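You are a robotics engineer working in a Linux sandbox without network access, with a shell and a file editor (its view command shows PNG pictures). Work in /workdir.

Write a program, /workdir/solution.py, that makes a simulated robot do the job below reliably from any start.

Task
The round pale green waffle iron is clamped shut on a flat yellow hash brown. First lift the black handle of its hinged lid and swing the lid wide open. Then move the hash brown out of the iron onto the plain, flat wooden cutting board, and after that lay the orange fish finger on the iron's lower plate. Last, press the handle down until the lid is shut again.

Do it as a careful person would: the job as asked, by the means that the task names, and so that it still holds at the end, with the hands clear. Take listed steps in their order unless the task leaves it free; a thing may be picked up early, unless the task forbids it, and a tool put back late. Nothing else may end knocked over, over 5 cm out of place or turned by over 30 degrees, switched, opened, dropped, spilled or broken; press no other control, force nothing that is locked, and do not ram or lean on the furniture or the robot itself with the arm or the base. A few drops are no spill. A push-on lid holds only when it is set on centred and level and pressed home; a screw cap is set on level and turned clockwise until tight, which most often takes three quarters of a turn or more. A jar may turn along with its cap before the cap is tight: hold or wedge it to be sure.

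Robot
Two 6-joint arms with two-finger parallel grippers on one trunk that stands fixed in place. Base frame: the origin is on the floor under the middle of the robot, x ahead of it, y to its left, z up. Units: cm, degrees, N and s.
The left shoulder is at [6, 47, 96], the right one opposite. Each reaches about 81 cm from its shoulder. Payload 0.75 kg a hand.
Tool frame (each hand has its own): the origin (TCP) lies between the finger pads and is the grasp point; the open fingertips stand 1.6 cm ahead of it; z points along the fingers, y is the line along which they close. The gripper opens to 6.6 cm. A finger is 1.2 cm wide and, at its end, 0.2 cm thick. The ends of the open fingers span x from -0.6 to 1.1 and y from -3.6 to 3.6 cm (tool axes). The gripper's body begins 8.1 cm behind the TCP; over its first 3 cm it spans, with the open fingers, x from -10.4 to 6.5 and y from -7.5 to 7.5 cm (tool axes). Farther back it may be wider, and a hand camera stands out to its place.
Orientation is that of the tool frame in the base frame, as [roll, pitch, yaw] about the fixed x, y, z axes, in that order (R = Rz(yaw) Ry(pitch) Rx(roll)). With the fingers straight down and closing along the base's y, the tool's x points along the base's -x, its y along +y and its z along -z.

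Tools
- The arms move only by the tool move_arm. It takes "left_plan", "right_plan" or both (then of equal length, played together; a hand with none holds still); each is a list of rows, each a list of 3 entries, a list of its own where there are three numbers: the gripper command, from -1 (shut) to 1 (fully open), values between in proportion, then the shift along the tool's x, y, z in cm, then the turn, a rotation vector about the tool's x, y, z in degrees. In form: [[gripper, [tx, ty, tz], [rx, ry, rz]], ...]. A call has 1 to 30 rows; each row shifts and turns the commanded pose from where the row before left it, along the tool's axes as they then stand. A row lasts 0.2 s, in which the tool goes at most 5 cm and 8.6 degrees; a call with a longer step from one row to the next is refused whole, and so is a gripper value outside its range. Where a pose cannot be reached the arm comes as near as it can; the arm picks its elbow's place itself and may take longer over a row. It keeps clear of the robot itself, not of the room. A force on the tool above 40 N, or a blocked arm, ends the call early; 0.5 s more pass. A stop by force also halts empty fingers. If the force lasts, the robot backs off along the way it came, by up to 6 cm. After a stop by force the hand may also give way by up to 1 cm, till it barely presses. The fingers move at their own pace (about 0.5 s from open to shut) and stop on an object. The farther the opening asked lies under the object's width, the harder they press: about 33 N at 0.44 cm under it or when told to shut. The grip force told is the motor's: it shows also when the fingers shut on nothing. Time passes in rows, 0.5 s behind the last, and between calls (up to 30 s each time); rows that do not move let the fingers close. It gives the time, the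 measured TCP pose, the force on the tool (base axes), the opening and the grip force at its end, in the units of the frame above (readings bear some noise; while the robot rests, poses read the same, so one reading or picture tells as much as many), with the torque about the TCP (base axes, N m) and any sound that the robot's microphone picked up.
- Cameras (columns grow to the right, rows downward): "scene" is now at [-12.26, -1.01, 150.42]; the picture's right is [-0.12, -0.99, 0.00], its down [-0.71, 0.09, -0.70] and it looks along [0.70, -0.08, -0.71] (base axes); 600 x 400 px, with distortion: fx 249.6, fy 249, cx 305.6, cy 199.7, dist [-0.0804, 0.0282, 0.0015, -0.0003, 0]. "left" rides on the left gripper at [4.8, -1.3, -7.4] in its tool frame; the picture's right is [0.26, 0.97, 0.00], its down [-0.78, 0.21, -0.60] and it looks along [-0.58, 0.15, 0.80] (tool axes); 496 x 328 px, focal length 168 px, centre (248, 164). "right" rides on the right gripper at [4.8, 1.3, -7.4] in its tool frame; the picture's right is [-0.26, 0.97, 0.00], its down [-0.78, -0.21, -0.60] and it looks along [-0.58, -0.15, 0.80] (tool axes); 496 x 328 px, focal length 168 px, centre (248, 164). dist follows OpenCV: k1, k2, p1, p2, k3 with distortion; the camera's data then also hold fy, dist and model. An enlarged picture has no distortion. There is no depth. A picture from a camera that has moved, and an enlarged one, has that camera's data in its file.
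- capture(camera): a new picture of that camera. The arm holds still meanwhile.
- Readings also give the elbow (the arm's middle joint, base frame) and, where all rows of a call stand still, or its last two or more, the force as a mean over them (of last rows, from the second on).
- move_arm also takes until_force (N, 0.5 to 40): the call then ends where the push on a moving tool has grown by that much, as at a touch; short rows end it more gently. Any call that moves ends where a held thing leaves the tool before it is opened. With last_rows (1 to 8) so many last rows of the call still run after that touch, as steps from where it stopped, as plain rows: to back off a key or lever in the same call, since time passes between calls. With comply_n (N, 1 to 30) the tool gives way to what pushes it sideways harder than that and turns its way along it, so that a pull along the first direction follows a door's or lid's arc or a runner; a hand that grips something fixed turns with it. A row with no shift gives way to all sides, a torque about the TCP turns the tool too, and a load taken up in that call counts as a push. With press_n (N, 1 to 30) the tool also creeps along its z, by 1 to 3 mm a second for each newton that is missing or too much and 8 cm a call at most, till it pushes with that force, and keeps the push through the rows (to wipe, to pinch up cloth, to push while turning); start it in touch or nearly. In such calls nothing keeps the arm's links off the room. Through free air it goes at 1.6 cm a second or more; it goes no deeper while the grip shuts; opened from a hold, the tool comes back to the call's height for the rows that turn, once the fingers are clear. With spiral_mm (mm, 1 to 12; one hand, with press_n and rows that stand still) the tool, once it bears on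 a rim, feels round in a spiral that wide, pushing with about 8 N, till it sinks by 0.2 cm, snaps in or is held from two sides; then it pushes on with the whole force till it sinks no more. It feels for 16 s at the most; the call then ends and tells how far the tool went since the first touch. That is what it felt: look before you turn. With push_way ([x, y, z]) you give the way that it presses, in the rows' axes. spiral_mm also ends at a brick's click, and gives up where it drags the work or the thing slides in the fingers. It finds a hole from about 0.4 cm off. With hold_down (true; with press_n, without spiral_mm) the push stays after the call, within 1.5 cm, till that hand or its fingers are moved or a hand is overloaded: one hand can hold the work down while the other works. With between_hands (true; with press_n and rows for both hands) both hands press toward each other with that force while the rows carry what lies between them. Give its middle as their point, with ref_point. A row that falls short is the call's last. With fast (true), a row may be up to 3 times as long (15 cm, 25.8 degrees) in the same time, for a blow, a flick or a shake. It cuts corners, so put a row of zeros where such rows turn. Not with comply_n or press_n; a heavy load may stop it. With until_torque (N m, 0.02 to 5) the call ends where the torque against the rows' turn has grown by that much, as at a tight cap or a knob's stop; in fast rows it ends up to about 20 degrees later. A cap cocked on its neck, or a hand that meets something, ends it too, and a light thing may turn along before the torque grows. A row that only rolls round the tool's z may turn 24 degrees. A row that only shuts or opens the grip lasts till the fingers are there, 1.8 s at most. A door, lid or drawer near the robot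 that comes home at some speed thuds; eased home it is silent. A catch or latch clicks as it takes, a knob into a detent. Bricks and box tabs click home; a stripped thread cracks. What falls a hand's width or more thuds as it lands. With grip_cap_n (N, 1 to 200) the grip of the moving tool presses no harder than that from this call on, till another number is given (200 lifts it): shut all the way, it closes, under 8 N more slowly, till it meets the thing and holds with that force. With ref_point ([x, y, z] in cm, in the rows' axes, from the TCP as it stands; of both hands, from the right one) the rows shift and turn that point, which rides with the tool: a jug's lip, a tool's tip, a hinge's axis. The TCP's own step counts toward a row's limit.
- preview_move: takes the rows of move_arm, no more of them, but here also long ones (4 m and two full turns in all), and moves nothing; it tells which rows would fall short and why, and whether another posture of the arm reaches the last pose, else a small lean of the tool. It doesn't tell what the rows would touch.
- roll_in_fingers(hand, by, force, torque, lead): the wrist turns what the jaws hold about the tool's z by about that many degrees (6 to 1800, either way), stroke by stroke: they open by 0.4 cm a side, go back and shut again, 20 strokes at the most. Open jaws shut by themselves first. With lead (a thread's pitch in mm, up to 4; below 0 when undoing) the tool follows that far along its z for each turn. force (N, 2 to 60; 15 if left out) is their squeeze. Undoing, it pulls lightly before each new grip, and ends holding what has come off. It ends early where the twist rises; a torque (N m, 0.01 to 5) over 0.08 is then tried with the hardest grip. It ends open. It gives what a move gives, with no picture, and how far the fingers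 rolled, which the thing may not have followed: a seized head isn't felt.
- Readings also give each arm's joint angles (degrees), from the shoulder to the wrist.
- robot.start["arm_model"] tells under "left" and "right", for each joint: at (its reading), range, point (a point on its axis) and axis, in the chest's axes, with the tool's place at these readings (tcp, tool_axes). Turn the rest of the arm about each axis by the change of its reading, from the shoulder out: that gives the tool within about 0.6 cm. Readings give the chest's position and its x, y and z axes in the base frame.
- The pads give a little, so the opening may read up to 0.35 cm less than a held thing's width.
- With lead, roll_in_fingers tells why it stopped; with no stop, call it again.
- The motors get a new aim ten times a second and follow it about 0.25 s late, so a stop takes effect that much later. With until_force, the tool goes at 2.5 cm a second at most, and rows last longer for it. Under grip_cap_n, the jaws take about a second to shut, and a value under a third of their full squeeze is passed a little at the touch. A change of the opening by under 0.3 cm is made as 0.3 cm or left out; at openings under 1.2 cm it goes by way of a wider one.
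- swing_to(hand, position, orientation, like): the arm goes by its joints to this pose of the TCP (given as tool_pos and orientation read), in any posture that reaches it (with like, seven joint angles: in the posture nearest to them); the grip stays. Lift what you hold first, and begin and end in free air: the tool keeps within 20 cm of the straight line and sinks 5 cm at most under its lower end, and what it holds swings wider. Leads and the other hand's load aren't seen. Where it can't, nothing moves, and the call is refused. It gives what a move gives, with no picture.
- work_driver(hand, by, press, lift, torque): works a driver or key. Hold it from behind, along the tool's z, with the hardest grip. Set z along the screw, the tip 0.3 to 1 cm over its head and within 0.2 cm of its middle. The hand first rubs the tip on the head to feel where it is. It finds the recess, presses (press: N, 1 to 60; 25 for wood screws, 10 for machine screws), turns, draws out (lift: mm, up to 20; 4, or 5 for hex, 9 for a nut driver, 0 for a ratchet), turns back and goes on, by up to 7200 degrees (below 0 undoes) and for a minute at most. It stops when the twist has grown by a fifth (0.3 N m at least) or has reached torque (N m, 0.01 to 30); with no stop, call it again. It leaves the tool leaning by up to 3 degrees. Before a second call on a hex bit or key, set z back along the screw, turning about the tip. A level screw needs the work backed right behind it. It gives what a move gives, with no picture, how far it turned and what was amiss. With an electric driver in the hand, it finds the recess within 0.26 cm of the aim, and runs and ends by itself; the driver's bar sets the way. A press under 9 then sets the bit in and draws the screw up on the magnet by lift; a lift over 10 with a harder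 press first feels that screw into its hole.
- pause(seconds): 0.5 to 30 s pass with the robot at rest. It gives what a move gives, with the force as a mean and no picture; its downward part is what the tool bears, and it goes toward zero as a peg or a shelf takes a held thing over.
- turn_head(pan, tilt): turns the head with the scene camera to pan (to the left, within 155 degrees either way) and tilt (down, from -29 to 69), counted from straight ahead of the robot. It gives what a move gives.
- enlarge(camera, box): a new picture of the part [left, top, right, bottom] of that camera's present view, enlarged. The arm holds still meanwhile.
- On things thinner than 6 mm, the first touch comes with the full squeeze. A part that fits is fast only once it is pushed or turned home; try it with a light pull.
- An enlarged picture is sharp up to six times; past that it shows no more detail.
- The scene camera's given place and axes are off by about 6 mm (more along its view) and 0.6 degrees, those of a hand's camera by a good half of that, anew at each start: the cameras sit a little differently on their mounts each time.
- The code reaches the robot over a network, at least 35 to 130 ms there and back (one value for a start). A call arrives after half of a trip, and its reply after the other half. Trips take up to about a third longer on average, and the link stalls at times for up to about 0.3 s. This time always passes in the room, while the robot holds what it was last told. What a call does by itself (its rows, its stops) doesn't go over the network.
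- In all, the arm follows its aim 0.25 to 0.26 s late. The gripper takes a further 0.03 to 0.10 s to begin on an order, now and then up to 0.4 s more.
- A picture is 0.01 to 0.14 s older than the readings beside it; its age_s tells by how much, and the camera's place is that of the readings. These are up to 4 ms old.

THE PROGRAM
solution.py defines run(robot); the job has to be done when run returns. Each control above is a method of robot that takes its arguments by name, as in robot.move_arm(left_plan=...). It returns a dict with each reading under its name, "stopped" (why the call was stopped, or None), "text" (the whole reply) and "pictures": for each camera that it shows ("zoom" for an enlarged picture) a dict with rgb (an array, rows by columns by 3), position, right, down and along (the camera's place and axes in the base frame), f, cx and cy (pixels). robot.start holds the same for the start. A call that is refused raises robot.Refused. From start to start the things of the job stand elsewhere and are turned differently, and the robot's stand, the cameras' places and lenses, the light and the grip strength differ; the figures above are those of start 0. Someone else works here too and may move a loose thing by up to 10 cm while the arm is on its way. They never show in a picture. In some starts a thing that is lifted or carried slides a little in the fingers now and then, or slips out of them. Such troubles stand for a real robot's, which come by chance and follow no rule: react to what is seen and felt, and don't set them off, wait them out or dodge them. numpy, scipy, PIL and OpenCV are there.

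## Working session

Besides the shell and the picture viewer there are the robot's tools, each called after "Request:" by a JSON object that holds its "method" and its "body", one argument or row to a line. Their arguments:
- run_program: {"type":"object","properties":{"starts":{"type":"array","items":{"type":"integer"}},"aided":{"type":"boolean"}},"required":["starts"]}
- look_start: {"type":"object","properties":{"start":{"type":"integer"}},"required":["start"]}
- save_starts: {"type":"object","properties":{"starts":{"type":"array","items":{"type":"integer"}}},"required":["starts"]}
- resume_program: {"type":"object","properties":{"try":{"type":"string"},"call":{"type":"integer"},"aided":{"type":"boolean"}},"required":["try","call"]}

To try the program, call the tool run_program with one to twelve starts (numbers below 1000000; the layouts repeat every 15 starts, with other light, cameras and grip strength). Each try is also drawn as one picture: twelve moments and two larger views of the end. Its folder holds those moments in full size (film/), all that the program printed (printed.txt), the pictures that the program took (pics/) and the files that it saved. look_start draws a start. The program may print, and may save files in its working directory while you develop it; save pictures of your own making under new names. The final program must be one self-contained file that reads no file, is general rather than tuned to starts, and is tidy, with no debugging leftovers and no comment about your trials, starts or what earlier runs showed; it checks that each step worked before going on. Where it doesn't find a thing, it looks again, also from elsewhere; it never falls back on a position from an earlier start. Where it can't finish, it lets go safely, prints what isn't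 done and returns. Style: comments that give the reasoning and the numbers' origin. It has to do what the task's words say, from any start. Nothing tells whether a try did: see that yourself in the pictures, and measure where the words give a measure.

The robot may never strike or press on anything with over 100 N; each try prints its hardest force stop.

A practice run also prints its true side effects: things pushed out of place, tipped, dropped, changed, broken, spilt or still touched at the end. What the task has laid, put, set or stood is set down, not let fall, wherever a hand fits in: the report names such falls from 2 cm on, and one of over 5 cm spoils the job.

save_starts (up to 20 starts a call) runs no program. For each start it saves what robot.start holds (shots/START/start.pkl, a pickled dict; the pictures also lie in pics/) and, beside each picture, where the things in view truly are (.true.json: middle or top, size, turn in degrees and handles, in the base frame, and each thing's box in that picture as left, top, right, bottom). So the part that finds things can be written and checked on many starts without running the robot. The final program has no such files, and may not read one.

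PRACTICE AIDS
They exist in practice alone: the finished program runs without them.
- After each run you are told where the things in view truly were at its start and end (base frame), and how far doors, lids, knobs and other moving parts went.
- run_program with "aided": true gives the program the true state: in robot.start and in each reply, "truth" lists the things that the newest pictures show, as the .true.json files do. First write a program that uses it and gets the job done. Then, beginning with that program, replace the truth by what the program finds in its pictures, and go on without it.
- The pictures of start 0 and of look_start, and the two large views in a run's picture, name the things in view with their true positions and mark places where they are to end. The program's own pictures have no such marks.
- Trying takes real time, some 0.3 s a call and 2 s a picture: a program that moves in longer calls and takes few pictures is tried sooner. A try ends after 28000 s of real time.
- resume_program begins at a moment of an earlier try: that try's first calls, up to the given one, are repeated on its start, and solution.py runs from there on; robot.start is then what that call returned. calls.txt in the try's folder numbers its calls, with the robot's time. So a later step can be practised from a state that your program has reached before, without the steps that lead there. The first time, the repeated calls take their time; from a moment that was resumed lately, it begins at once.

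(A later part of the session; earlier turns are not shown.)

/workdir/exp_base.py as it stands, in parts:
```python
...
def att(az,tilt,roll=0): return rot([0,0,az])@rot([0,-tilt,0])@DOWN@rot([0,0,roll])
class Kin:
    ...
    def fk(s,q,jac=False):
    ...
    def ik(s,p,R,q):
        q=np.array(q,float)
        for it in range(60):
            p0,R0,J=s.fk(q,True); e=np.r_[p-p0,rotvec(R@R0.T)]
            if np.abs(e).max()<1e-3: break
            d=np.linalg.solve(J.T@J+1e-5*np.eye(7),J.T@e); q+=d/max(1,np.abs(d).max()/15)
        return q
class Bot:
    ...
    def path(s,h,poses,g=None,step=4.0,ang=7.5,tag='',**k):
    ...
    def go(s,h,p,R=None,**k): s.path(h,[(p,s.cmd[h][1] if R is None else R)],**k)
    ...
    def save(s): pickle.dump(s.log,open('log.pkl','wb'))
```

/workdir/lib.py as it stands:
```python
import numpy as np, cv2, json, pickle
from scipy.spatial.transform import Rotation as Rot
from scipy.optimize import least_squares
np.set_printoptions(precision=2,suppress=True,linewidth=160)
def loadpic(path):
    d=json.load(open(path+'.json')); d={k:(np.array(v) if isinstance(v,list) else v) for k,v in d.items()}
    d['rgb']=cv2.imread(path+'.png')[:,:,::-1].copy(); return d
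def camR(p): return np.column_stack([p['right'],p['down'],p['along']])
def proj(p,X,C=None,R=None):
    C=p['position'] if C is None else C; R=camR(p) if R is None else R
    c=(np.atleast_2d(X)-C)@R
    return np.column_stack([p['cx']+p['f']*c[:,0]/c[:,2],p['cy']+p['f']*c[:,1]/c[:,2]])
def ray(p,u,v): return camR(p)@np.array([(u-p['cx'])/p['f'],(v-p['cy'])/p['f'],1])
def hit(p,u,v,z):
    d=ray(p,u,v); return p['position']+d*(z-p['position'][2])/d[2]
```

View /workdir/tmp/a.png

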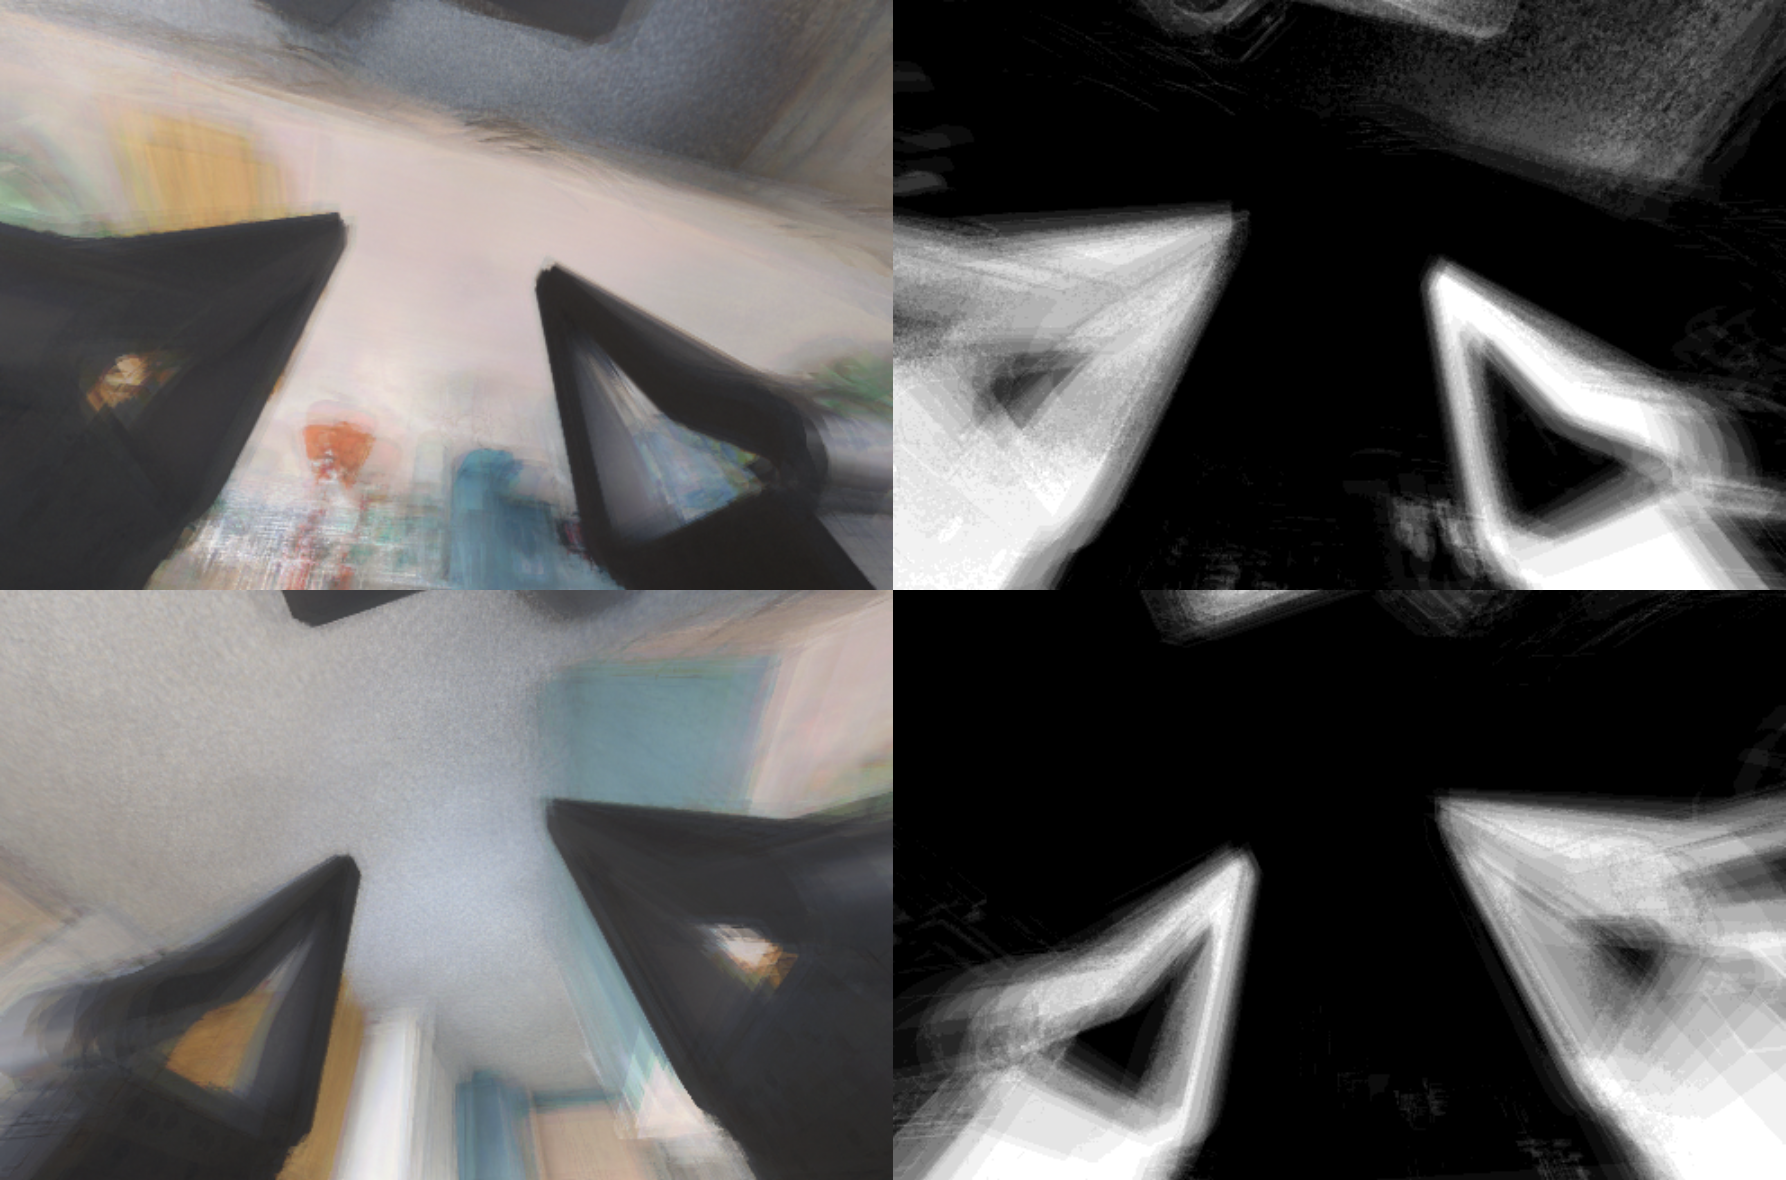

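```bash
cd /workdir; cat > vis0.py <<'EOF'
from lib import *
def rot(v): return Rot.from_rotvec(v,degrees=True).as_matrix()
def rotvec(R): return Rot.from_matrix(R).as_rotvec(degrees=True)
_dirs=np.array([[np.cos(a)*np.cos(e),np.sin(a)*np.cos(e),np.sin(e)] for a in np.radians(np.arange(0,360,45)) for e in np.radians([-45,0,45])]+[[0,0,1],[0,0,-1]])
def box(lo,hi,r):
    c=np.array([[x,y,z] for x in (lo[0]+r,hi[0]-r) for y in (lo[1]+r,hi[1]-r) for z in (lo[2]+r,hi[2]-r)])
    return (c[:,None]+r*_dirs).reshape(-1,3)
def lathe(prof,n=72):
    a=np.arange(n)*2*np.pi/n
    return np.vstack([np.column_stack([r*np.cos(a),r*np.sin(a),np.full(n,z)]) for r,z in prof])
def feats(rgb):
    f=cv2.GaussianBlur(rgb.astype(np.float32),(0,0),0.7); r,g,b=f[...,0],f[...,1],f[...,2]; s=r+g+b+40
    return dict(dark=-f.mean(2)/255,green=np.clip((g-r)/s*8,-0.3,0.3),yellow=(r-b)/s*2)
def contour(uv,spacing):
    idx=cv2.convexHull(uv.astype(np.float32),returnPoints=False)[:,0]
    nxt=np.roll(idx,-1); d=uv[nxt]-uv[idx]; L=np.linalg.norm(d,axis=1)+1e-9; cum=np.r_[0,np.cumsum(L)]
    s=np.arange(0,cum[-1],spacing); k=np.searchsorted(cum,s,'right')-1; t=(s-cum[k])/L[k]
    n=np.column_stack([d[k,1],-d[k,0]])/L[k,None]
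    return idx[k],nxt[k],t[:,None],n
def search(F,uv,n,reach,thr):
    o=np.arange(-reach-3,reach+4,dtype=np.float32)
    P=(uv[:,None]+n[:,None]*o[None,:,None]).astype(np.float32)
    prof=cv2.remap(F,P[...,0],P[...,1],cv2.INTER_LINEAR,borderMode=cv2.BORDER_REPLICATE)
    step=cv2.filter2D(prof,-1,np.array([[1,2,0,-2,-1]],np.float32)/3)
    w=np.exp(-0.5*(o/reach)**2)*(np.abs(o)<=reach)
    k=np.argmax(step*w,1).clip(1,len(o)-2); i=np.arange(len(k))
    a,b,c=step[i,k-1],step[i,k],step[i,k+1]
    return o[k]+np.clip(0.5*(a-c)/np.minimum(a-2*b+c,-1e-6),-1,1),b>thr
def fingers(w,m=0.0):
    out=[]
    for s in (1,-1):
        out.append(np.array([[x*sx,s*y,z] for x,ys,z in ((0.6+m,(w/2-m,w/2+0.2+m),1.6+m),(1.9+m,(w/2-m,w/2+3.2+m),-3.2),(1.9+m,(w/2-m,w/2+3.2+m),-5.0)) for y in ys for sx in (1,-1)]))
    return out
MOUNT={'left':(np.array([4.83,-1.29,-7.42]),np.array([[.2588,.9659,0],[-.7757,.2079,-.5958],[-.5755,.1542,.8031]]).T),
       'right':(np.array([4.83,1.29,-7.42]),np.array([[-.2588,.9659,0],[-.7757,-.2079,-.5958],[-.5755,-.1542,.8031]]).T)}
EOF
cat > cal_iron.py <<'EOF'
from vis0 import *
names=['002_start0/pics/001_zoom','002_start0/pics/003_right','002_start0/pics/005_right','003_start0/pics/007_right','003_start0/pics/029_right','003_start0/pics/038_left','003_start0/pics/041_left','004_start0/pics/002_left','004_start0/pics/010_left','004_start0/pics/018_left']
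pics=[loadpic('runs/'+n) for n in names]
O=np.array([47,2,91.])
d0=dict(zb=0.3,zs=8.6,rt=5.1,zt=10.0,hx0=-10.4,hx1=-7.0,hy=1.75,hz0=7.6,hz1=8.8,hr=0.3,px0=-8.2,px1=-6.7,py=3.0,pz0=0.5,pz1=4.6,pr=0.3)
keys=list(d0)
def model(v):
    d=dict(zip(keys,v))
    return [('green',lathe([(7,d['zb']),(7,d['zs']),(d['rt'],d['zt'])])+O),('dark',box([d['hx0'],-d['hy'],d['hz0']],[d['hx1'],d['hy'],d['hz1']],d['hr'])+O),('dark',box([d['px0'],-d['py'],d['pz0']],[d['px1'],d['py'],d['pz1']],d['pr'])+O)]
def cam(p,x): return p['position']+x[:3],rot(x[3:])@camR(p)
F=[feats(p['rgb']) for p in pics]
occ=[]
for n,p in zip(names,pics):
    m=np.zeros(p['rgb'].shape[:2],np.uint8); h=n.split('_')[-1]
    if h in MOUNT:
        for f in fingers(6.6,0.35): cv2.fillConvexPoly(m,cv2.convexHull(proj(p,f,*MOUNT[h]).astype(np.int32)),1)
    occ.append(m)
v=np.array(list(d0.values())); X=np.zeros((len(pics),6))
def gather(i,reach):
    p=pics[i]; M=model(v); c=cam(p,X[i]); uvs=[proj(p,b,*c) for _,b in M]; out=[]
    for j,(k,b) in enumerate(M):
        m=occ[i].copy()
        for jj in (1,2):
            if jj!=j:
                hull=cv2.convexHull(uvs[jj].astype(np.int32)); cv2.fillConvexPoly(m,hull,1); cv2.polylines(m,[hull],True,1,5)
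        a,bb,t,n=contour(uvs[j],3); uv=proj(p,b[a]*(1-t)+b[bb]*t,*c)
        off,ok=search(F[i][k],uv,n,reach,0.08)
        H,W=m.shape; ins=(uv[:,0]>2)&(uv[:,0]<W-3)&(uv[:,1]>2)&(uv[:,1]<H-3)
        ok&=ins&(m[uv[:,1].astype(int).clip(0,H-1),uv[:,0].astype(int).clip(0,W-1)]==0)
        out.append((a[ok],bb[ok],t[ok],n[ok],(uv+n*off[:,None])[ok]))
    return out
def res(i,G,M,x):
    c=cam(pics[i],x)
    return np.concatenate([((proj(pics[i],b[a]*(1-t)+b[bb]*t,*c)-e)*n).sum(1) for (k,b),(a,bb,t,n,e) in zip(M,G)]+[x[:3]/1.0,x[3:]/(4 if i else 0.3)])
for i in range(len(pics)):
    for reach in (20,20,14,10,7,5,4):
        G=gather(i,reach); M=model(v)
        X[i]=least_squares(lambda x:res(i,G,M,x),X[i],loss='cauchy',f_scale=reach/4).x
for it in range(4):
    Gs=[gather(i,4) for i in range(len(pics))]
    def f(y):
        M=model(y[:len(v)]); xs=y[len(v):].reshape(-1,6); d=dict(zip(keys,y))
        return np.concatenate([res(i,Gs[i],M,xs[i]) for i in range(len(pics))]+[(y[:len(v)]-list(d0.values()))*2,[((d['hz0']+d['hz1'])/2-8.2)*30]])
    s=least_squares(f,np.r_[v,X.ravel()],loss='cauchy',f_scale=0.7,max_nfev=15); v=s.x[:len(v)]; X=s.x[len(v):].reshape(-1,6)
print({k:round(a,2) for k,a in zip(keys,v)})
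ims=[]
for i,p in enumerate(pics):
    h=names[i].split('_')[-1]; C,R=cam(p,X[i]); r=res(i,Gs[i],model(v),X[i])
    if h in MOUNT:
        Rt0=camR(p)@MOUNT[h][1].T; Rt=R@MOUNT[h][1].T
        print(names[i],'tcp err',(C-Rt@MOUNT[h][0])-(p['position']-Rt0@MOUNT[h][0]),'rot base',X[i][3:],'rot tool',Rt0.T@X[i][3:],'med',np.median(abs(r)).round(2))
    else: print(X[i])
    im=p['rgb'][:,:,::-1].copy()
    for k,b in model(v): cv2.polylines(im,[cv2.convexHull((proj(p,b,C,R)*16).astype(np.int32))],True,(0,0,255),1,cv2.LINE_AA,4)
    im[cv2.morphologyEx(occ[i],cv2.MORPH_GRADIENT,np.ones((2,2)))>0]=(0,255,0)
    ims.append(cv2.resize(im,(560,372)))
cv2.imwrite('tmp/a.png',np.vstack([np.hstack([ims[j] for j in js]) for js in ((0,1,2),(4,7,9))]))
EOF
python3 cal_iron.py
```

```text
{'zb': np.float64(0.35), 'zs': np.float64(8.51), 'rt': np.float64(4.92), 'zt': np.float64(9.96), 'hx0': np.float64(-10.07), 'hx1': np.float64(-6.92), 'hy': np.float64(1.75), 'hz0': np.float64(7.66), 'hz1': np.float64(8.74), 'hr': np.float64(0.33), 'px0': np.float64(-8.21), 'px1': np.float64(-6.88), 'py': np.float64(2.92), 'pz0': np.float64(0.46), 'pz1': np.float64(4.55), 'pr': np.float64(0.27)}
[-0.91 -0.32  0.68 -0.34  0.1   0.08]
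002_start0/pics/003_right tcp err [ 0.24 -0.63 -0.13] rot base [-2.59 -0.36 -2.14] rot tool [2.73 1.59 1.2 ] med 0.13
002_start0/pics/005_right tcp err [-0.32  0.   -0.46] rot base [-2.33  0.2  -0.95] rot tool [ 1.56  1.8  -0.84] med 0.17
003_start0/pics/007_right tcp err [-0.05 -0.58  0.06] rot base [-1.3  -1.63 -2.04] rot tool [ 2.16 -1.6   1.14] med 0.13
003_start0/pics/029_right tcp err [-0.01 -0.32  0.51] rot base [-1.36 -2.44 -1.17] rot tool [ 1.81 -2.39  0.42] med 0.11
003_start0/pics/038_left tcp err [ 0.43  0.88 -0.35] rot base [0.29 1.49 0.72] rot tool [-0.59  1.5  -0.47] med 0.14
003_start0/pics/041_left tcp err [ 0.3   0.74 -0.18] rot base [0.25 1.   0.91] rot tool [-0.66  1.02 -0.65] med 0.13
004_start0/pics/002_left tcp err [ 0.68  1.11 -0.28] rot base [0.23 1.6  1.57] rot tool [-1.07  1.62 -1.15] med 0.21
004_start0/pics/010_left tcp err [ 0.78  0.84 -0.33] rot base [0.31 1.2  1.55] rot tool [-1.19  1.25 -0.99] med 0.17
004_start0/pics/018_left tcp err [ 0.66  0.88 -0.33] rot base [-0.09  1.12  1.74] rot tool [-1.15  1.02 -1.39] med 0.16
```

View /workdir/tmp/a.png

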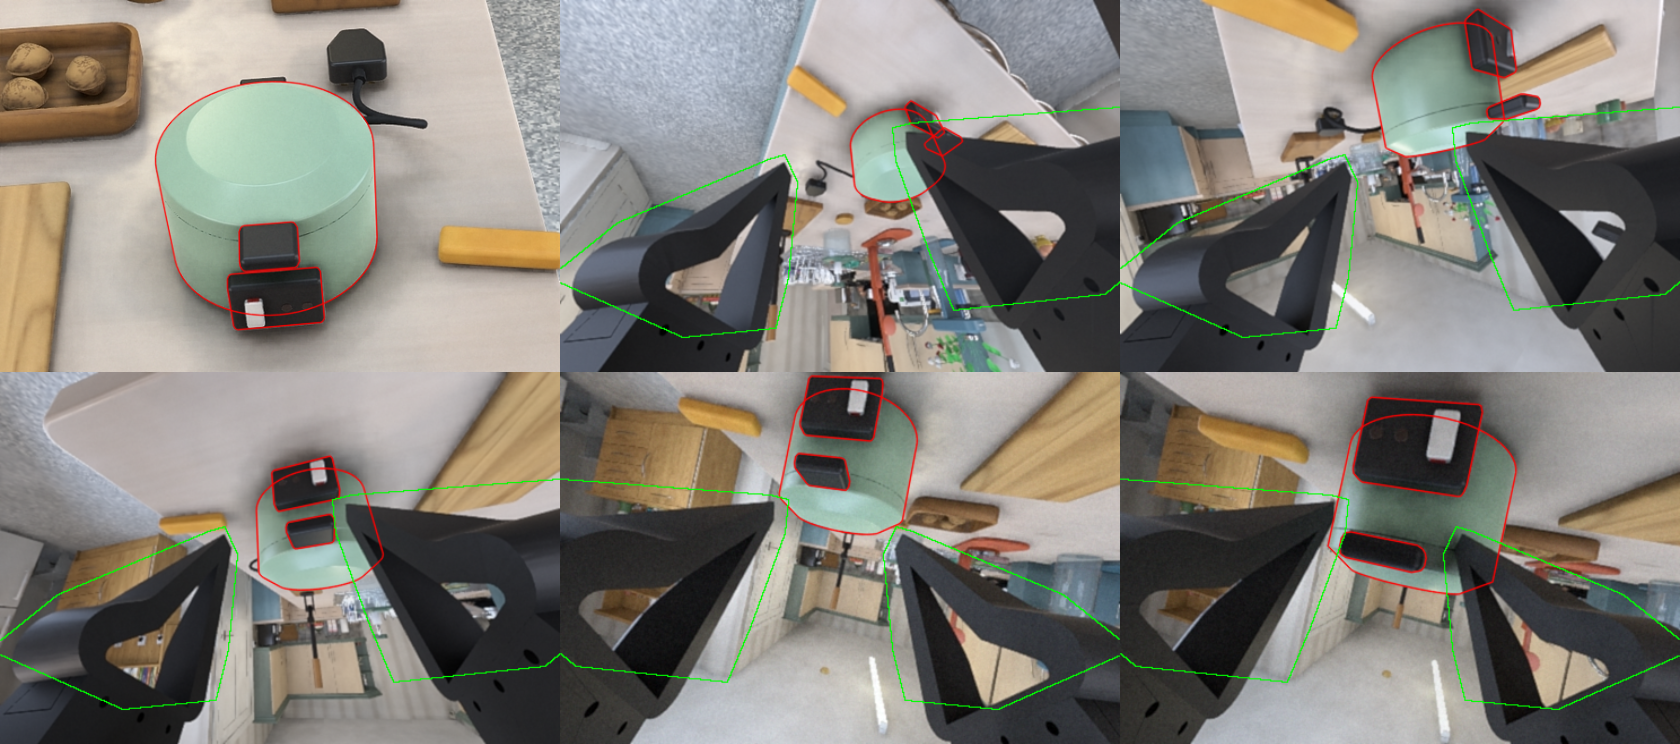

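```bash
cd /workdir; cat > cal_fing.py <<'EOF'
from vis0 import *
pics=[];hs=[]
for i in range(20):
    s=pickle.load(open(f'shots/{i}/start.pkl','rb'))
    for h in ('left','right'): pics.append(s['pictures'][h]); hs.append(h)
d0=dict(x0=-0.6,x1=0.6,t=0.2,zt=1.6,xb0=-1.2,xb1=1.2,tb=1.6,yi=3.3,yb=3.3)
keys=list(d0); ZB=-1.5
def model(v):
    d=dict(zip(keys,v))
    return [np.array([[x,s*y,d['zt']] for x in (d['x0'],d['x1']) for y in (d['yi'],d['yi']+d['t'])]+[[x,s*y,ZB] for x in (d['xb0'],d['xb1']) for y in (d['yb'],d['yb']+d['tb'])]) for s in (1,-1)]
F=[feats(p['rgb'])['dark'] for p in pics]
def cam(i,x): return MOUNT[hs[i]][0]+x[:3],rot(x[3:])@MOUNT[hs[i]][1]
v=np.array(list(d0.values())); X=np.zeros((len(pics),6))
def gather(i,reach):
    out=[]
    for b in model(v):
        a,bb,t,n=contour(proj(pics[i],b,*cam(i,X[i])),3); P=b[a]*(1-t)+b[bb]*t; uv=proj(pics[i],P,*cam(i,X[i]))
        off,ok=search(F[i],uv,n,reach,0.08); ok&=P[:,2]>ZB+0.05
        out.append((a[ok],bb[ok],t[ok],n[ok],(uv+n*off[:,None])[ok]))
    return out
def res(i,G,M,x):
    c=cam(i,x)
    return np.concatenate([((proj(pics[i],b[a]*(1-t)+b[bb]*t,*c)-e)*n).sum(1) for b,(a,bb,t,n,e) in zip(M,G)]+[x[:3]/0.25,x[3:]/0.25])
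for reach in (20,14,10,7,5,4,4,4,4,4):
    Gs=[gather(i,reach) for i in range(len(pics))]
    # Schur-free joint Gauss-Newton with a block Jacobian
    for it in range(3):
        M=model(v); r0=[res(i,Gs[i],M,X[i]) for i in range(len(pics))]; nv=len(v); N=nv+6*len(pics); A=np.zeros((N,N)); B=np.zeros(N)
        Ms=[model(v+1e-4*e) for e in np.eye(nv)]
        for i in range(len(pics)):
            J=np.array([res(i,Gs[i],m,X[i])-r0[i] for m in Ms]+[res(i,Gs[i],M,X[i]+1e-4*e)-r0[i] for e in np.eye(6)]).T/1e-4
            w=1/(1+(r0[i]/(reach/5))**2); w[-6:]=1; ix=np.r_[np.arange(nv),nv+6*i+np.arange(6)]
            A[np.ix_(ix,ix)]+=J.T@(J*w[:,None]); B[ix]-=J.T@(w*r0[i])
        A[:nv,:nv]+=np.eye(nv)*4; B[:nv]-=4*(v-list(d0.values()))
        d=np.linalg.solve(A,B); v=v+d[:nv]; X+=d[nv:].reshape(-1,6)
print({k:float(round(a,3)) for k,a in zip(keys,v)})
print('std',X.std(0),'mean L',X[::2].mean(0),'mean R',X[1::2].mean(0)); print(X[:6])
print([np.median(abs(r)).round(2).item() for r in r0])
ims=[]
for i in (0,1,10,13):
    im=cv2.resize(pics[i]['rgb'][90:260,100:400,::-1],None,fx=3,fy=3)
    for b in model(v): cv2.polylines(im,[cv2.convexHull((((proj(pics[i],b,*cam(i,X[i]))-[100,90])*3+1)*16).astype(np.int32))],True,(0,0,255),1,cv2.LINE_AA,4)
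    ims.append(im)
cv2.imwrite('tmp/a.png',np.vstack([np.hstack(ims[:2]),np.hstack(ims[2:])]))
EOF
python3 cal_fing.py
```

```text
{'x0': 0.034, 'x1': 0.948, 't': 0.145, 'zt': 1.054, 'xb0': -0.815, 'xb1': 1.506, 'tb': 0.908, 'yi': 3.093, 'yb': 3.307}
std [0.25 0.21 0.26 0.07 0.04 0.11] mean L [ 0.01  0.07  0.07 -0.04  0.01  0.03] mean R [-0.03 -0.05 -0.06 -0.02 -0.01  0.03]
[[-0.2   0.24  0.24 -0.03 -0.03  0.02]
 [ 0.1  -0.27 -0.22  0.06 -0.04  0.05]
 [ 0.51 -0.1  -0.35 -0.12  0.08  0.17]
 [ 0.07 -0.02  0.11 -0.1   0.04  0.17]
 [ 0.09 -0.19 -0.29  0.01 -0.02  0.03]
 [ 0.33 -0.19 -0.41 -0.02  0.03  0.12]]
[0.06, 0.08, 0.07, 0.15, 0.07, 0.08, 0.05, 0.11, 0.09, 0.11, 0.06, 0.05, 0.06, 0.08, 0.06, 0.1, 0.05, 0.12, 0.07, 0.08, 0.08, 0.09, 0.06, 0.06, 0.06, 0.08, 0.08, 0.1, 0.06, 0.08, 0.07, 0.13, 0.06, 0.09, 0.06, 0.08, 0.06, 0.06, 0.05, 0.1]
```

View /workdir/tmp/a.png

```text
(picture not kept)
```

```bash
cd /workdir; sed -i "s/A\[:nv,:nv\]+=np.eye(nv)\*4; B\[:nv\]-=4\*(v-list(d0.values()))/W=np.array([1e5 if k=='yi' else 1 for k in keys]); A[:nv,:nv]+=np.diag(W); B[:nv]-=W*(v-list(d0.values()))/" cal_fing.py; python3 cal_fing.py | head -8
python3 - <<'EOF'
import sys; sys.path.insert(0,'/workdir')
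from lib import *
for h in ('left','right'):
    P=[];Rs=[]
    for i in range(20):
        s=pickle.load(open(f'/workdir/shots/{i}/start.pkl','rb')); p=s['pictures'][h]
        R=Rot.from_euler('xyz',s[h+'_orientation'],degrees=True).as_matrix()
        P.append(R.T@(p['position']-s[h+'_tool_pos'])); Rs.append(R.T@camR(p))
    np.set_printoptions(precision=4); print(h,np.mean(P,0),np.std(P,0)); print(np.mean(Rs,0).T)
EOF
```

```text
{'x0': -0.276, 'x1': 0.7, 't': 0.154, 'zt': 1.614, 'xb0': -1.309, 'xb1': 1.38, 'tb': 1.083, 'yi': 3.3, 'yb': 3.558}
std [0.26 0.21 0.28 0.07 0.06 0.12] mean L [ 0.02 -0.01  0.07 -0.03  0.01  0.04] mean R [-0.02  0.03 -0.07 -0.03 -0.01  0.03]
[[-0.2   0.17  0.25 -0.   -0.04  0.04]
 [ 0.12 -0.21 -0.24  0.06 -0.04  0.03]
 [ 0.55 -0.19 -0.37 -0.11  0.1   0.18]
 [ 0.08  0.06  0.11 -0.1   0.05  0.18]
 [ 0.1  -0.28 -0.31  0.04 -0.02  0.04]
 [ 0.37 -0.11 -0.44 -0.04  0.04  0.12]]
left [ 4.8484 -1.2886 -7.3469] [0.0564 0.0613 0.0142]
[[ 0.2562  0.9666  0.0002]
 [-0.7759  0.2057 -0.5964]
 [-0.5766  0.1526  0.8027]]
right [ 4.8572  1.3016 -7.4929] [0.0722 0.0705 0.0237]
[[-0.2561  0.9667  0.0002]
 [-0.7759 -0.2054 -0.5965]
 [-0.5766 -0.1529  0.8026]]
```

```bash
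cd /workdir; cat exp_base.py > solution.py; cat >> solution.py <<'EOF'
def run(robot):
    b=Bot(robot); rng=np.random.default_rng(1)
    b.rep=lambda h,tag='': b.log.append(dict(h=h,tag=tag,cmd=b.cmd[h],qc=b.kin[h].ik(*b.cmd[h],b.r[h+'_joint angles']),r={k:v for k,v in b.r.items() if k!='pictures'}))
    sets={'left':[([40,25,103],att(-35,25)),([36,5,108],att(-20,55)),([46,4,110],att(-45,45)),([54,6,114],att(-30,75))],
          'right':[([34,-10,102],att(50,5)),([46,-14,103],att(40,25)),([45,0,110],att(50,45)),([36,-6,108],att(55,55))]}
    for h in sets:
        home=b.cmd[h]
        for k,(p,R) in enumerate(sets[h]):
            b.go(h,np.array(p)+[0,0,4],R,tag='travel'); b.go(h,p,R,tag='travel')
            q0=b.kin[h].ik(np.array(p,float),R,b.r[h+'_joint angles'])
            for i in range(9):
                dq=rng.choice([-1,1],7)*rng.uniform(0.5,2.0,7)*[1,0.8,0,1.2,1,1,1]
                b.go(h,*b.kin[h].fk(q0+dq),tag=f's{k}',step=2 if i%2 else 0.7)
        b.go(h,b.cmd[h][0]+[-8,0,6],tag='travel'); b.go(h,*home,tag='travel')
    b.save()
EOF
```

```text
(no output)
```

Request:
{"method": "run_program", "body": {
  "starts": [0,3,5,8]
}}

```text
start 0: the program ran to its end; ended at 119 s after 92 calls; force stops 0; side effects: none; picture: runs/005_start0/film.png
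truly, at the start (base frame, cm): waffle iron lid middle [46.8, 2.0, 99.5], turned to -0.0 degrees (shut 0.0, open 100.0); small wooden board top [44.0, 23.0, 92.2], turned 0.0 degrees; fish finger middle [44.1, -13.3, 91.8], turned 79.0 degrees; small wooden board middle [44.0, 23.0, 91.6], turned 0.0 degrees; juice glass middle [63.0, 59.0, 95.3], turned -90.0 degrees
truly, at the end (base frame, cm): waffle iron lid middle [46.8, 2.0, 99.5], turned to -0.0 degrees (shut 0.0, open 100.0); small wooden board top [44.0, 23.0, 92.2], turned 0.0 degrees; fish finger middle [44.1, -13.3, 91.8], turned 79.0 degrees; small wooden board middle [44.0, 23.0, 91.6], turned 0.0 degrees; juice glass middle [63.0, 59.0, 95.3], turned -90.0 degrees
truly, parts that move: waffle iron lid turns from 0 (shut) to 100 (open) degrees: -0 at the start, -0 to -0 on the way, -0 at the end; baking unit top drawer slides from 0 (shut) to 370 (open) mm: 0 at the start, 0 to 0 on the way, 0 at the end; utensil unit top drawer slides from 0 (shut) to 370 (open) mm: 0 at the start, 0 to 0 on the way, 0 at the end; vacuum canister pump slides from 0 (shut) to 26 (open) mm: -0 at the start, -0 to -0 on the way, -0 at the end

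start 3: the program ran to its end; ended at 124 s after 92 calls; force stops 0; side effects: none; picture: runs/005_start3/film.png
truly, at the start (base frame, cm): waffle iron lid middle [46.8, 2.0, 99.5], turned to -0.0 degrees (shut 0.0, open 100.0); small wooden board top [44.0, 23.0, 92.2], turned 0.0 degrees; fish finger middle [41.3, -9.9, 91.8], turned -173.0 degrees; small wooden board middle [44.0, 23.0, 91.6], turned 0.0 degrees; juice glass middle [63.0, 59.0, 95.3], turned -90.0 degrees
truly, at the end (base frame, cm): waffle iron lid middle [46.8, 2.0, 99.5], turned to -0.0 degrees (shut 0.0, open 100.0); small wooden board top [44.0, 23.0, 92.2], turned 0.0 degrees; fish finger middle [41.3, -9.9, 91.8], turned -173.0 degrees; small wooden board middle [44.0, 23.0, 91.6], turned 0.0 degrees; juice glass middle [63.0, 59.0, 95.3], turned -90.0 degrees
truly, parts that move: waffle iron lid turns from 0 (shut) to 100 (open) degrees: -0 at the start, -0 to -0 on the way, -0 at the end; waffle iron switch turns from -11 (shut) to 11 (open) degrees: -11 at the start, -11 to -11 on the way, -11 at the end; baking unit top drawer slides from 0 (shut) to 370 (open) mm: 0 at the start, 0 to 0 on the way, 0 at the end; vacuum canister pump slides from 0 (shut) to 26 (open) mm: -0 at the start, -0 to -0 on the way, -0 at the end

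start 5: the program ran to its end; ended at 120 s after 92 calls; force stops 0; side effects: none; picture: runs/005_start5/film.png
truly, at the start (base frame, cm): waffle iron lid middle [46.8, 2.0, 99.5], turned to -0.0 degrees (shut 0.0, open 100.0); small wooden board top [44.0, 23.0, 92.2], turned 0.0 degrees; fish finger middle [34.8, -10.6, 91.8], turned 121.0 degrees; small wooden board middle [44.0, 23.0, 91.6], turned 0.0 degrees; juice glass middle [63.0, 59.0, 95.3], turned -90.0 degrees
truly, at the end (base frame, cm): waffle iron lid middle [46.8, 2.0, 99.5], turned to -0.0 degrees (shut 0.0, open 100.0); small wooden board top [44.0, 23.0, 92.2], turned 0.0 degrees; fish finger middle [34.8, -10.6, 91.8], turned 121.0 degrees; small wooden board middle [44.0, 23.0, 91.6], turned 0.0 degrees; juice glass middle [63.0, 59.0, 95.3], turned -90.0 degrees
truly, parts that move: waffle iron lid turns from 0 (shut) to 100 (open) degrees: -0 at the start, -0 to -0 on the way, -0 at the end; waffle iron switch turns from -11 (shut) to 11 (open) degrees: -11 at the start, -11 to -11 on the way, -11 at the end; baking unit top drawer slides from 0 (shut) to 370 (open) mm: 0 at the start, 0 to 0 on the way, 0 at the end; vacuum canister pump slides from 0 (shut) to 26 (open) mm: -0 at the start, -0 to -0 on the way, -0 at the end

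start 8: the program ran to its end; ended at 119 s after 92 calls; force stops 0; side effects: none; picture: runs/005_start8/film.png
truly, at the start (base frame, cm): waffle iron lid middle [46.8, 2.0, 99.5], turned to -0.0 degrees (shut 0.0, open 100.0); small wooden board top [44.0, 23.0, 92.2], turned 0.0 degrees; fish finger middle [34.7, -15.0, 91.8], turned -14.0 degrees; small wooden board middle [44.0, 23.0, 91.6], turned 0.0 degrees; juice glass middle [63.0, 59.0, 95.3], turned -90.0 degrees
truly, at the end (base frame, cm): waffle iron lid middle [46.8, 2.0, 99.5], turned to -0.0 degrees (shut 0.0, open 100.0); small wooden board top [44.0, 23.0, 92.2], turned 0.0 degrees; fish finger middle [34.7, -15.0, 91.8], turned -14.0 degrees; small wooden board middle [44.0, 23.0, 91.6], turned 0.0 degrees; juice glass middle [63.0, 59.0, 95.3], turned -90.0 degrees
truly, parts that move: waffle iron lid turns from 0 (shut) to 100 (open) degrees: -0 at the start, -0 to -0 on the way, -0 at the end; waffle iron switch turns from -11 (shut) to 11 (open) degrees: -11 at the start, -11 to -11 on the way, -11 at the end; baking unit top drawer slides from 0 (shut) to 370 (open) mm: 0 at the start, 0 to 0 on the way, 0 at the end
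```

```bash
cd /workdir; python3 - <<'EOF'
import pickle,numpy as np
np.set_printoptions(precision=2,suppress=True,linewidth=200)
for st in (0,3,5,8):
    L=pickle.load(open(f'runs/005_start{st}/log.pkl','rb'))
    for h in ('left','right'):
        l=[e for e in L if e['h']==h]
        q=np.array([e['r'][h+'_joint angles'] for e in l]); qc=np.array([e['qc'] for e in l]); tags=np.array([e['tag'] for e in l])
        dq=q-qc; mv=np.vstack([np.zeros(7),np.diff(q,axis=0)])
        for k in range(4):
            s=tags==f's{k}'; out=''
            for j in (0,1,3,4,5,6):
                up=dq[s&(mv[:,j]>0.25),j]; dn=dq[s&(mv[:,j]<-0.25),j]
                f=lambda a:(f'{a.mean():5.2f}' if len(a) else '  -  ')
                out+=f' j{j+1}[{f(up)},{f(dn)}]'
            print(st,h[0],k,out, 'q2,q4',q[s].mean(0)[[1,3]].round())
L=pickle.load(open(f'runs/005_start3/log.pkl','rb')); h='left'
for a,b in zip(L[10:23],L[11:24]): print(b['tag'],b['qc']-a['qc'],np.array(b['r'][h+'_joint angles'])-a['r'][h+'_joint angles'],b['r'][h+'_joint angles']-b['qc'])
EOF
```

```text
0 l 0  j1[ 0.06, 0.22] j2[-0.24,  -  ] j4[-0.26, 0.32] j5[-0.70,-0.24] j6[-0.02, 0.37] j7[ 0.21, 0.39] q2,q4 [ -6. 107.]
0 l 1  j1[-0.01, 0.22] j2[ 0.15, 2.06] j4[-0.26, 0.45] j5[-0.74,-0.22] j6[ 0.32, 0.47] j7[ 0.06, 0.25] q2,q4 [ 9. 93.]
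0 l 2  j1[-0.03, 0.26] j2[ 0.10,  -  ] j4[-0.42, 0.03] j5[-0.83,-0.57] j6[ 0.31, 0.66] j7[ 0.38, 0.26] q2,q4 [19. 70.]
0 l 3  j1[-0.06, 0.18] j2[ 0.10, 2.39] j4[-0.55, 0.42] j5[-0.11, 0.07] j6[ 0.17, 0.56] j7[-0.51,-0.64] q2,q4 [18. 80.]
0 r 0  j1[-0.03, 0.27] j2[ 0.21, 2.27] j4[-0.68, 0.28] j5[-0.68,-0.40] j6[ 0.21, 0.29] j7[ 0.05, 0.44] q2,q4 [19. 75.]
0 r 1  j1[-0.03, 0.27] j2[ 0.01, 2.04] j4[-0.69, 0.32] j5[-0.55,-0.37] j6[ 0.28, 0.73] j7[ 0.06, 0.50] q2,q4 [16. 80.]
0 r 2  j1[-0.06, 0.25] j2[  -  , 2.61] j4[-0.56, 0.20] j5[-0.65,-0.32] j6[ 0.35, 0.76] j7[-0.11, 0.41] q2,q4 [24. 61.]
0 r 3  j1[ 0.03, 0.31] j2[-0.05, 1.80] j4[-0.40, 0.54] j5[-1.51,-1.35] j6[ 0.18, 0.48] j7[ 0.84, 1.16] q2,q4 [ -0. 104.]
3 l 0  j1[-0.09, 0.29] j2[-0.26,  -  ] j4[-0.39, 0.47] j5[-0.60,-0.19] j6[ 0.05, 0.36] j7[ 0.18, 0.32] q2,q4 [ -5. 107.]
3 l 1  j1[-0.13, 0.27] j2[ 0.01, 2.02] j4[-0.31, 0.64] j5[-0.78,-0.27] j6[ 0.14, 0.42] j7[ 0.14, 0.40] q2,q4 [ 8. 94.]
3 l 2  j1[ 0.02, 0.30] j2[ 0.18,  -  ] j4[-0.60, 0.22] j5[-0.99,-0.70] j6[ 0.23, 0.74] j7[ 0.15, 0.36] q2,q4 [19. 70.]
3 l 3  j1[-0.01, 0.27] j2[  -  ,  -  ] j4[-0.66, 0.32] j5[-0.66, 0.21] j6[ 0.14, 0.85] j7[-0.26,-0.51] q2,q4 [18. 79.]
3 r 0  j1[-0.12, 0.25] j2[-0.03, 2.29] j4[-0.36, 0.47] j5[-0.71,-0.30] j6[-0.08, 0.43] j7[-0.05, 0.16] q2,q4 [19. 75.]
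3 r 1  j1[-0.14, 0.26] j2[-0.10, 2.08] j4[-0.44,-0.02] j5[-0.59,-0.40] j6[-0.01, 0.51] j7[-0.09, 0.32] q2,q4 [16. 80.]
3 r 2  j1[-0.05, 0.23] j2[  -  , 2.61] j4[-0.68,-0.04] j5[-0.53,-0.49] j6[ 0.13, 0.83] j7[-0.02, 0.29] q2,q4 [24. 61.]
3 r 3  j1[-0.22, 0.26] j2[-0.26, 1.77] j4[-0.19, 0.59] j5[-1.05,-0.89] j6[ 0.29, 0.39] j7[ 0.34, 0.70] q2,q4 [ -1. 104.]
5 l 0  j1[-0.12, 0.10] j2[-0.42,  -  ] j4[-0.39, 0.50] j5[-0.56,-0.19] j6[-0.18, 0.26] j7[-0.24, 0.17] q2,q4 [ -6. 107.]
5 l 1  j1[-0.11, 0.22] j2[-0.15,  -  ] j4[-0.01, 0.78] j5[-0.61,-0.27] j6[ 0.12, 0.21] j7[-0.03, 0.32] q2,q4 [ 8. 94.]
5 l 2  j1[ 0.01, 0.22] j2[ 0.20,  -  ] j4[-0.38, 0.11] j5[-0.66,-0.57] j6[ 0.13, 0.54] j7[ 0.09, 0.14] q2,q4 [19. 70.]
5 l 3  j1[-0.04, 0.16] j2[-0.02,  -  ] j4[-0.35, 0.35] j5[ 0.09,-0.38] j6[ 0.15, 0.49] j7[ 0.07,-0.40] q2,q4 [18. 80.]
5 r 0  j1[ 0.01, 0.30] j2[ 0.04, 2.42] j4[-0.55, 0.54] j5[-0.90,-0.43] j6[-0.02, 0.41] j7[-0.09, 0.36] q2,q4 [19. 75.]
5 r 1  j1[ 0.02, 0.34] j2[ 0.04, 2.09] j4[-0.53, 0.30] j5[-0.78,-0.53] j6[ 0.03, 0.58] j7[ 0.10, 0.48] q2,q4 [16. 80.]
5 r 2  j1[ 0.09, 0.41] j2[  -  , 2.60] j4[-0.84, 0.32] j5[-0.99,-0.68] j6[-0.05, 0.87] j7[ 0.14, 0.38] q2,q4 [24. 61.]
5 r 3  j1[ 0.07, 0.25] j2[-0.09, 1.88] j4[-0.45, 0.59] j5[-1.26,-1.15] j6[-0.07, 0.48] j7[ 0.79, 0.49] q2,q4 [ -0. 104.]
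8 l 0  j1[ 0.05, 0.15] j2[-0.41, 1.46] j4[-0.30, 0.60] j5[-0.76,-0.31] j6[-0.11, 0.37] j7[ 0.26, 0.32] q2,q4 [ -6. 107.]
8 l 1  j1[-0.01, 0.25] j2[-0.06,  -  ] j4[-0.11, 0.68] j5[-0.52,-0.27] j6[ 0.10, 0.45] j7[-0.09, 0.31] q2,q4 [ 8. 94.]
8 l 2  j1[-0.04, 0.26] j2[-0.06,  -  ] j4[-0.12, 0.43] j5[-0.87,-0.46] j6[ 0.00, 0.58] j7[ 0.20, 0.18] q2,q4 [19. 70.]
8 l 3  j1[ 0.01, 0.22] j2[-0.18,  -  ] j4[-0.42, 0.56] j5[-0.39,-0.22] j6[ 0.23, 0.64] j7[-0.38,-0.08] q2,q4 [18. 80.]
8 r 0  j1[ 0.03, 0.30] j2[-0.01, 2.32] j4[-0.60, 0.31] j5[-0.73,-0.23] j6[ 0.15, 0.41] j7[-0.08, 0.44] q2,q4 [19. 75.]
8 r 1  j1[ 0.01, 0.37] j2[ 0.02, 2.25] j4[-0.51, 0.22] j5[-0.66,-0.31] j6[ 0.09, 0.68] j7[-0.03, 0.50] q2,q4 [16. 80.]
8 r 2  j1[ 0.02, 0.31] j2[  -  , 2.53] j4[-0.88,-0.03] j5[-0.56,-0.45] j6[ 0.37, 0.96] j7[-0.00, 0.23] q2,q4 [24. 61.]
8 r 3  j1[ 0.01, 0.25] j2[-0.13, 1.82] j4[-0.38, 0.47] j5[-1.00,-0.76] j6[ 0.45, 0.57] j7[ 0.77, 0.21] q2,q4 [ -0. 104.]
travel [ 34.68  12.1    0.   -19.09 -50.78  -0.55  69.68] [ 34.7  11.2   0.  -18.6 -50.1  -0.7  68.8] [-0.21 -0.36  0.    1.15  0.03 -0.19 -0.27]
travel [ 0.    0.92  0.    6.48 -4.42 -4.71  7.22] [ 0.2  1.2  0.   4.6 -4.4 -3.7  7.1] [-0.01 -0.09  0.   -0.73  0.05  0.82 -0.39]
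s1 [-1.07  1.27  0.    1.38 -1.8  -1.45  1.72] [-0.9  1.3  0.   1.7 -2.  -1.9  2. ] [ 0.16 -0.06  0.   -0.41 -0.15  0.37 -0.11]
s1 [ 0.21 -1.98  0.   -0.31  3.45 -0.1  -1.02] [ 0.1  0.1  0.   0.   2.7  0.  -0.7] [ 0.05  2.02  0.   -0.1  -0.9   0.47  0.21]
s1 [ 2.05 -0.4   0.   -2.97 -2.69  0.37  0.36] [ 2.  -0.4  0.  -2.3 -2.   0.3  0. ] [ 0.    2.02  0.    0.57 -0.2   0.39 -0.14]
s1 [-2.15  0.01  0.   -0.09 -0.64 -0.47 -2.45] [-1.8 -0.2  0.  -0.1 -0.6 -0.4 -1.9] [ 0.36  1.81  0.    0.56 -0.16  0.46  0.4 ]
s1 [ 0.35  0.11  0.    2.83  2.95 -0.04  2.34] [ 0.   0.   0.   2.1  2.3 -0.2  2.1] [ 0.    1.7   0.   -0.17 -0.81  0.3   0.16]
s1 [ 1.72  1.74  0.   -0.01  0.34  0.9  -2.03] [ 1.5  0.1  0.   0.2  0.5  0.4 -1.7] [-0.22  0.06  0.    0.04 -0.65 -0.2   0.5 ]
s1 [ 0.86  0.4   0.   -2.36 -0.64  1.88 -0.82] [ 0.9  0.4  0.  -1.7 -0.2  2.3 -1. ] [-0.18  0.06  0.    0.7  -0.21  0.23  0.32]
s1 [-0.5  -2.01  0.    3.05 -0.44  0.15  3.87] [ 0.   0.   0.   2.  -0.8  0.2  3.9] [ 0.32  2.07  0.   -0.34 -0.58  0.28  0.35]
s1 [-2.28  2.34  0.   -0.36  1.47 -0.35 -3.73] [-2.3  0.3  0.   0.2  1.3 -0.1 -3.5] [ 0.3   0.03  0.    0.22 -0.75  0.53  0.58]
travel [-19.57   9.59   0.   -33.5   48.41   4.89 -67.82] [-19.3   9.3   0.  -32.6  47.3   4.1 -67.4] [ 0.57 -0.26  0.    1.12 -1.86 -0.26  1.  ]
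travel [-0.   -1.05  0.    9.27 -0.28 -8.22  0.45] [-0.1  0.4  0.   7.2  0.3 -7.   0.1] [ 0.47  1.19  0.   -0.95 -1.28  0.96  0.65]
```

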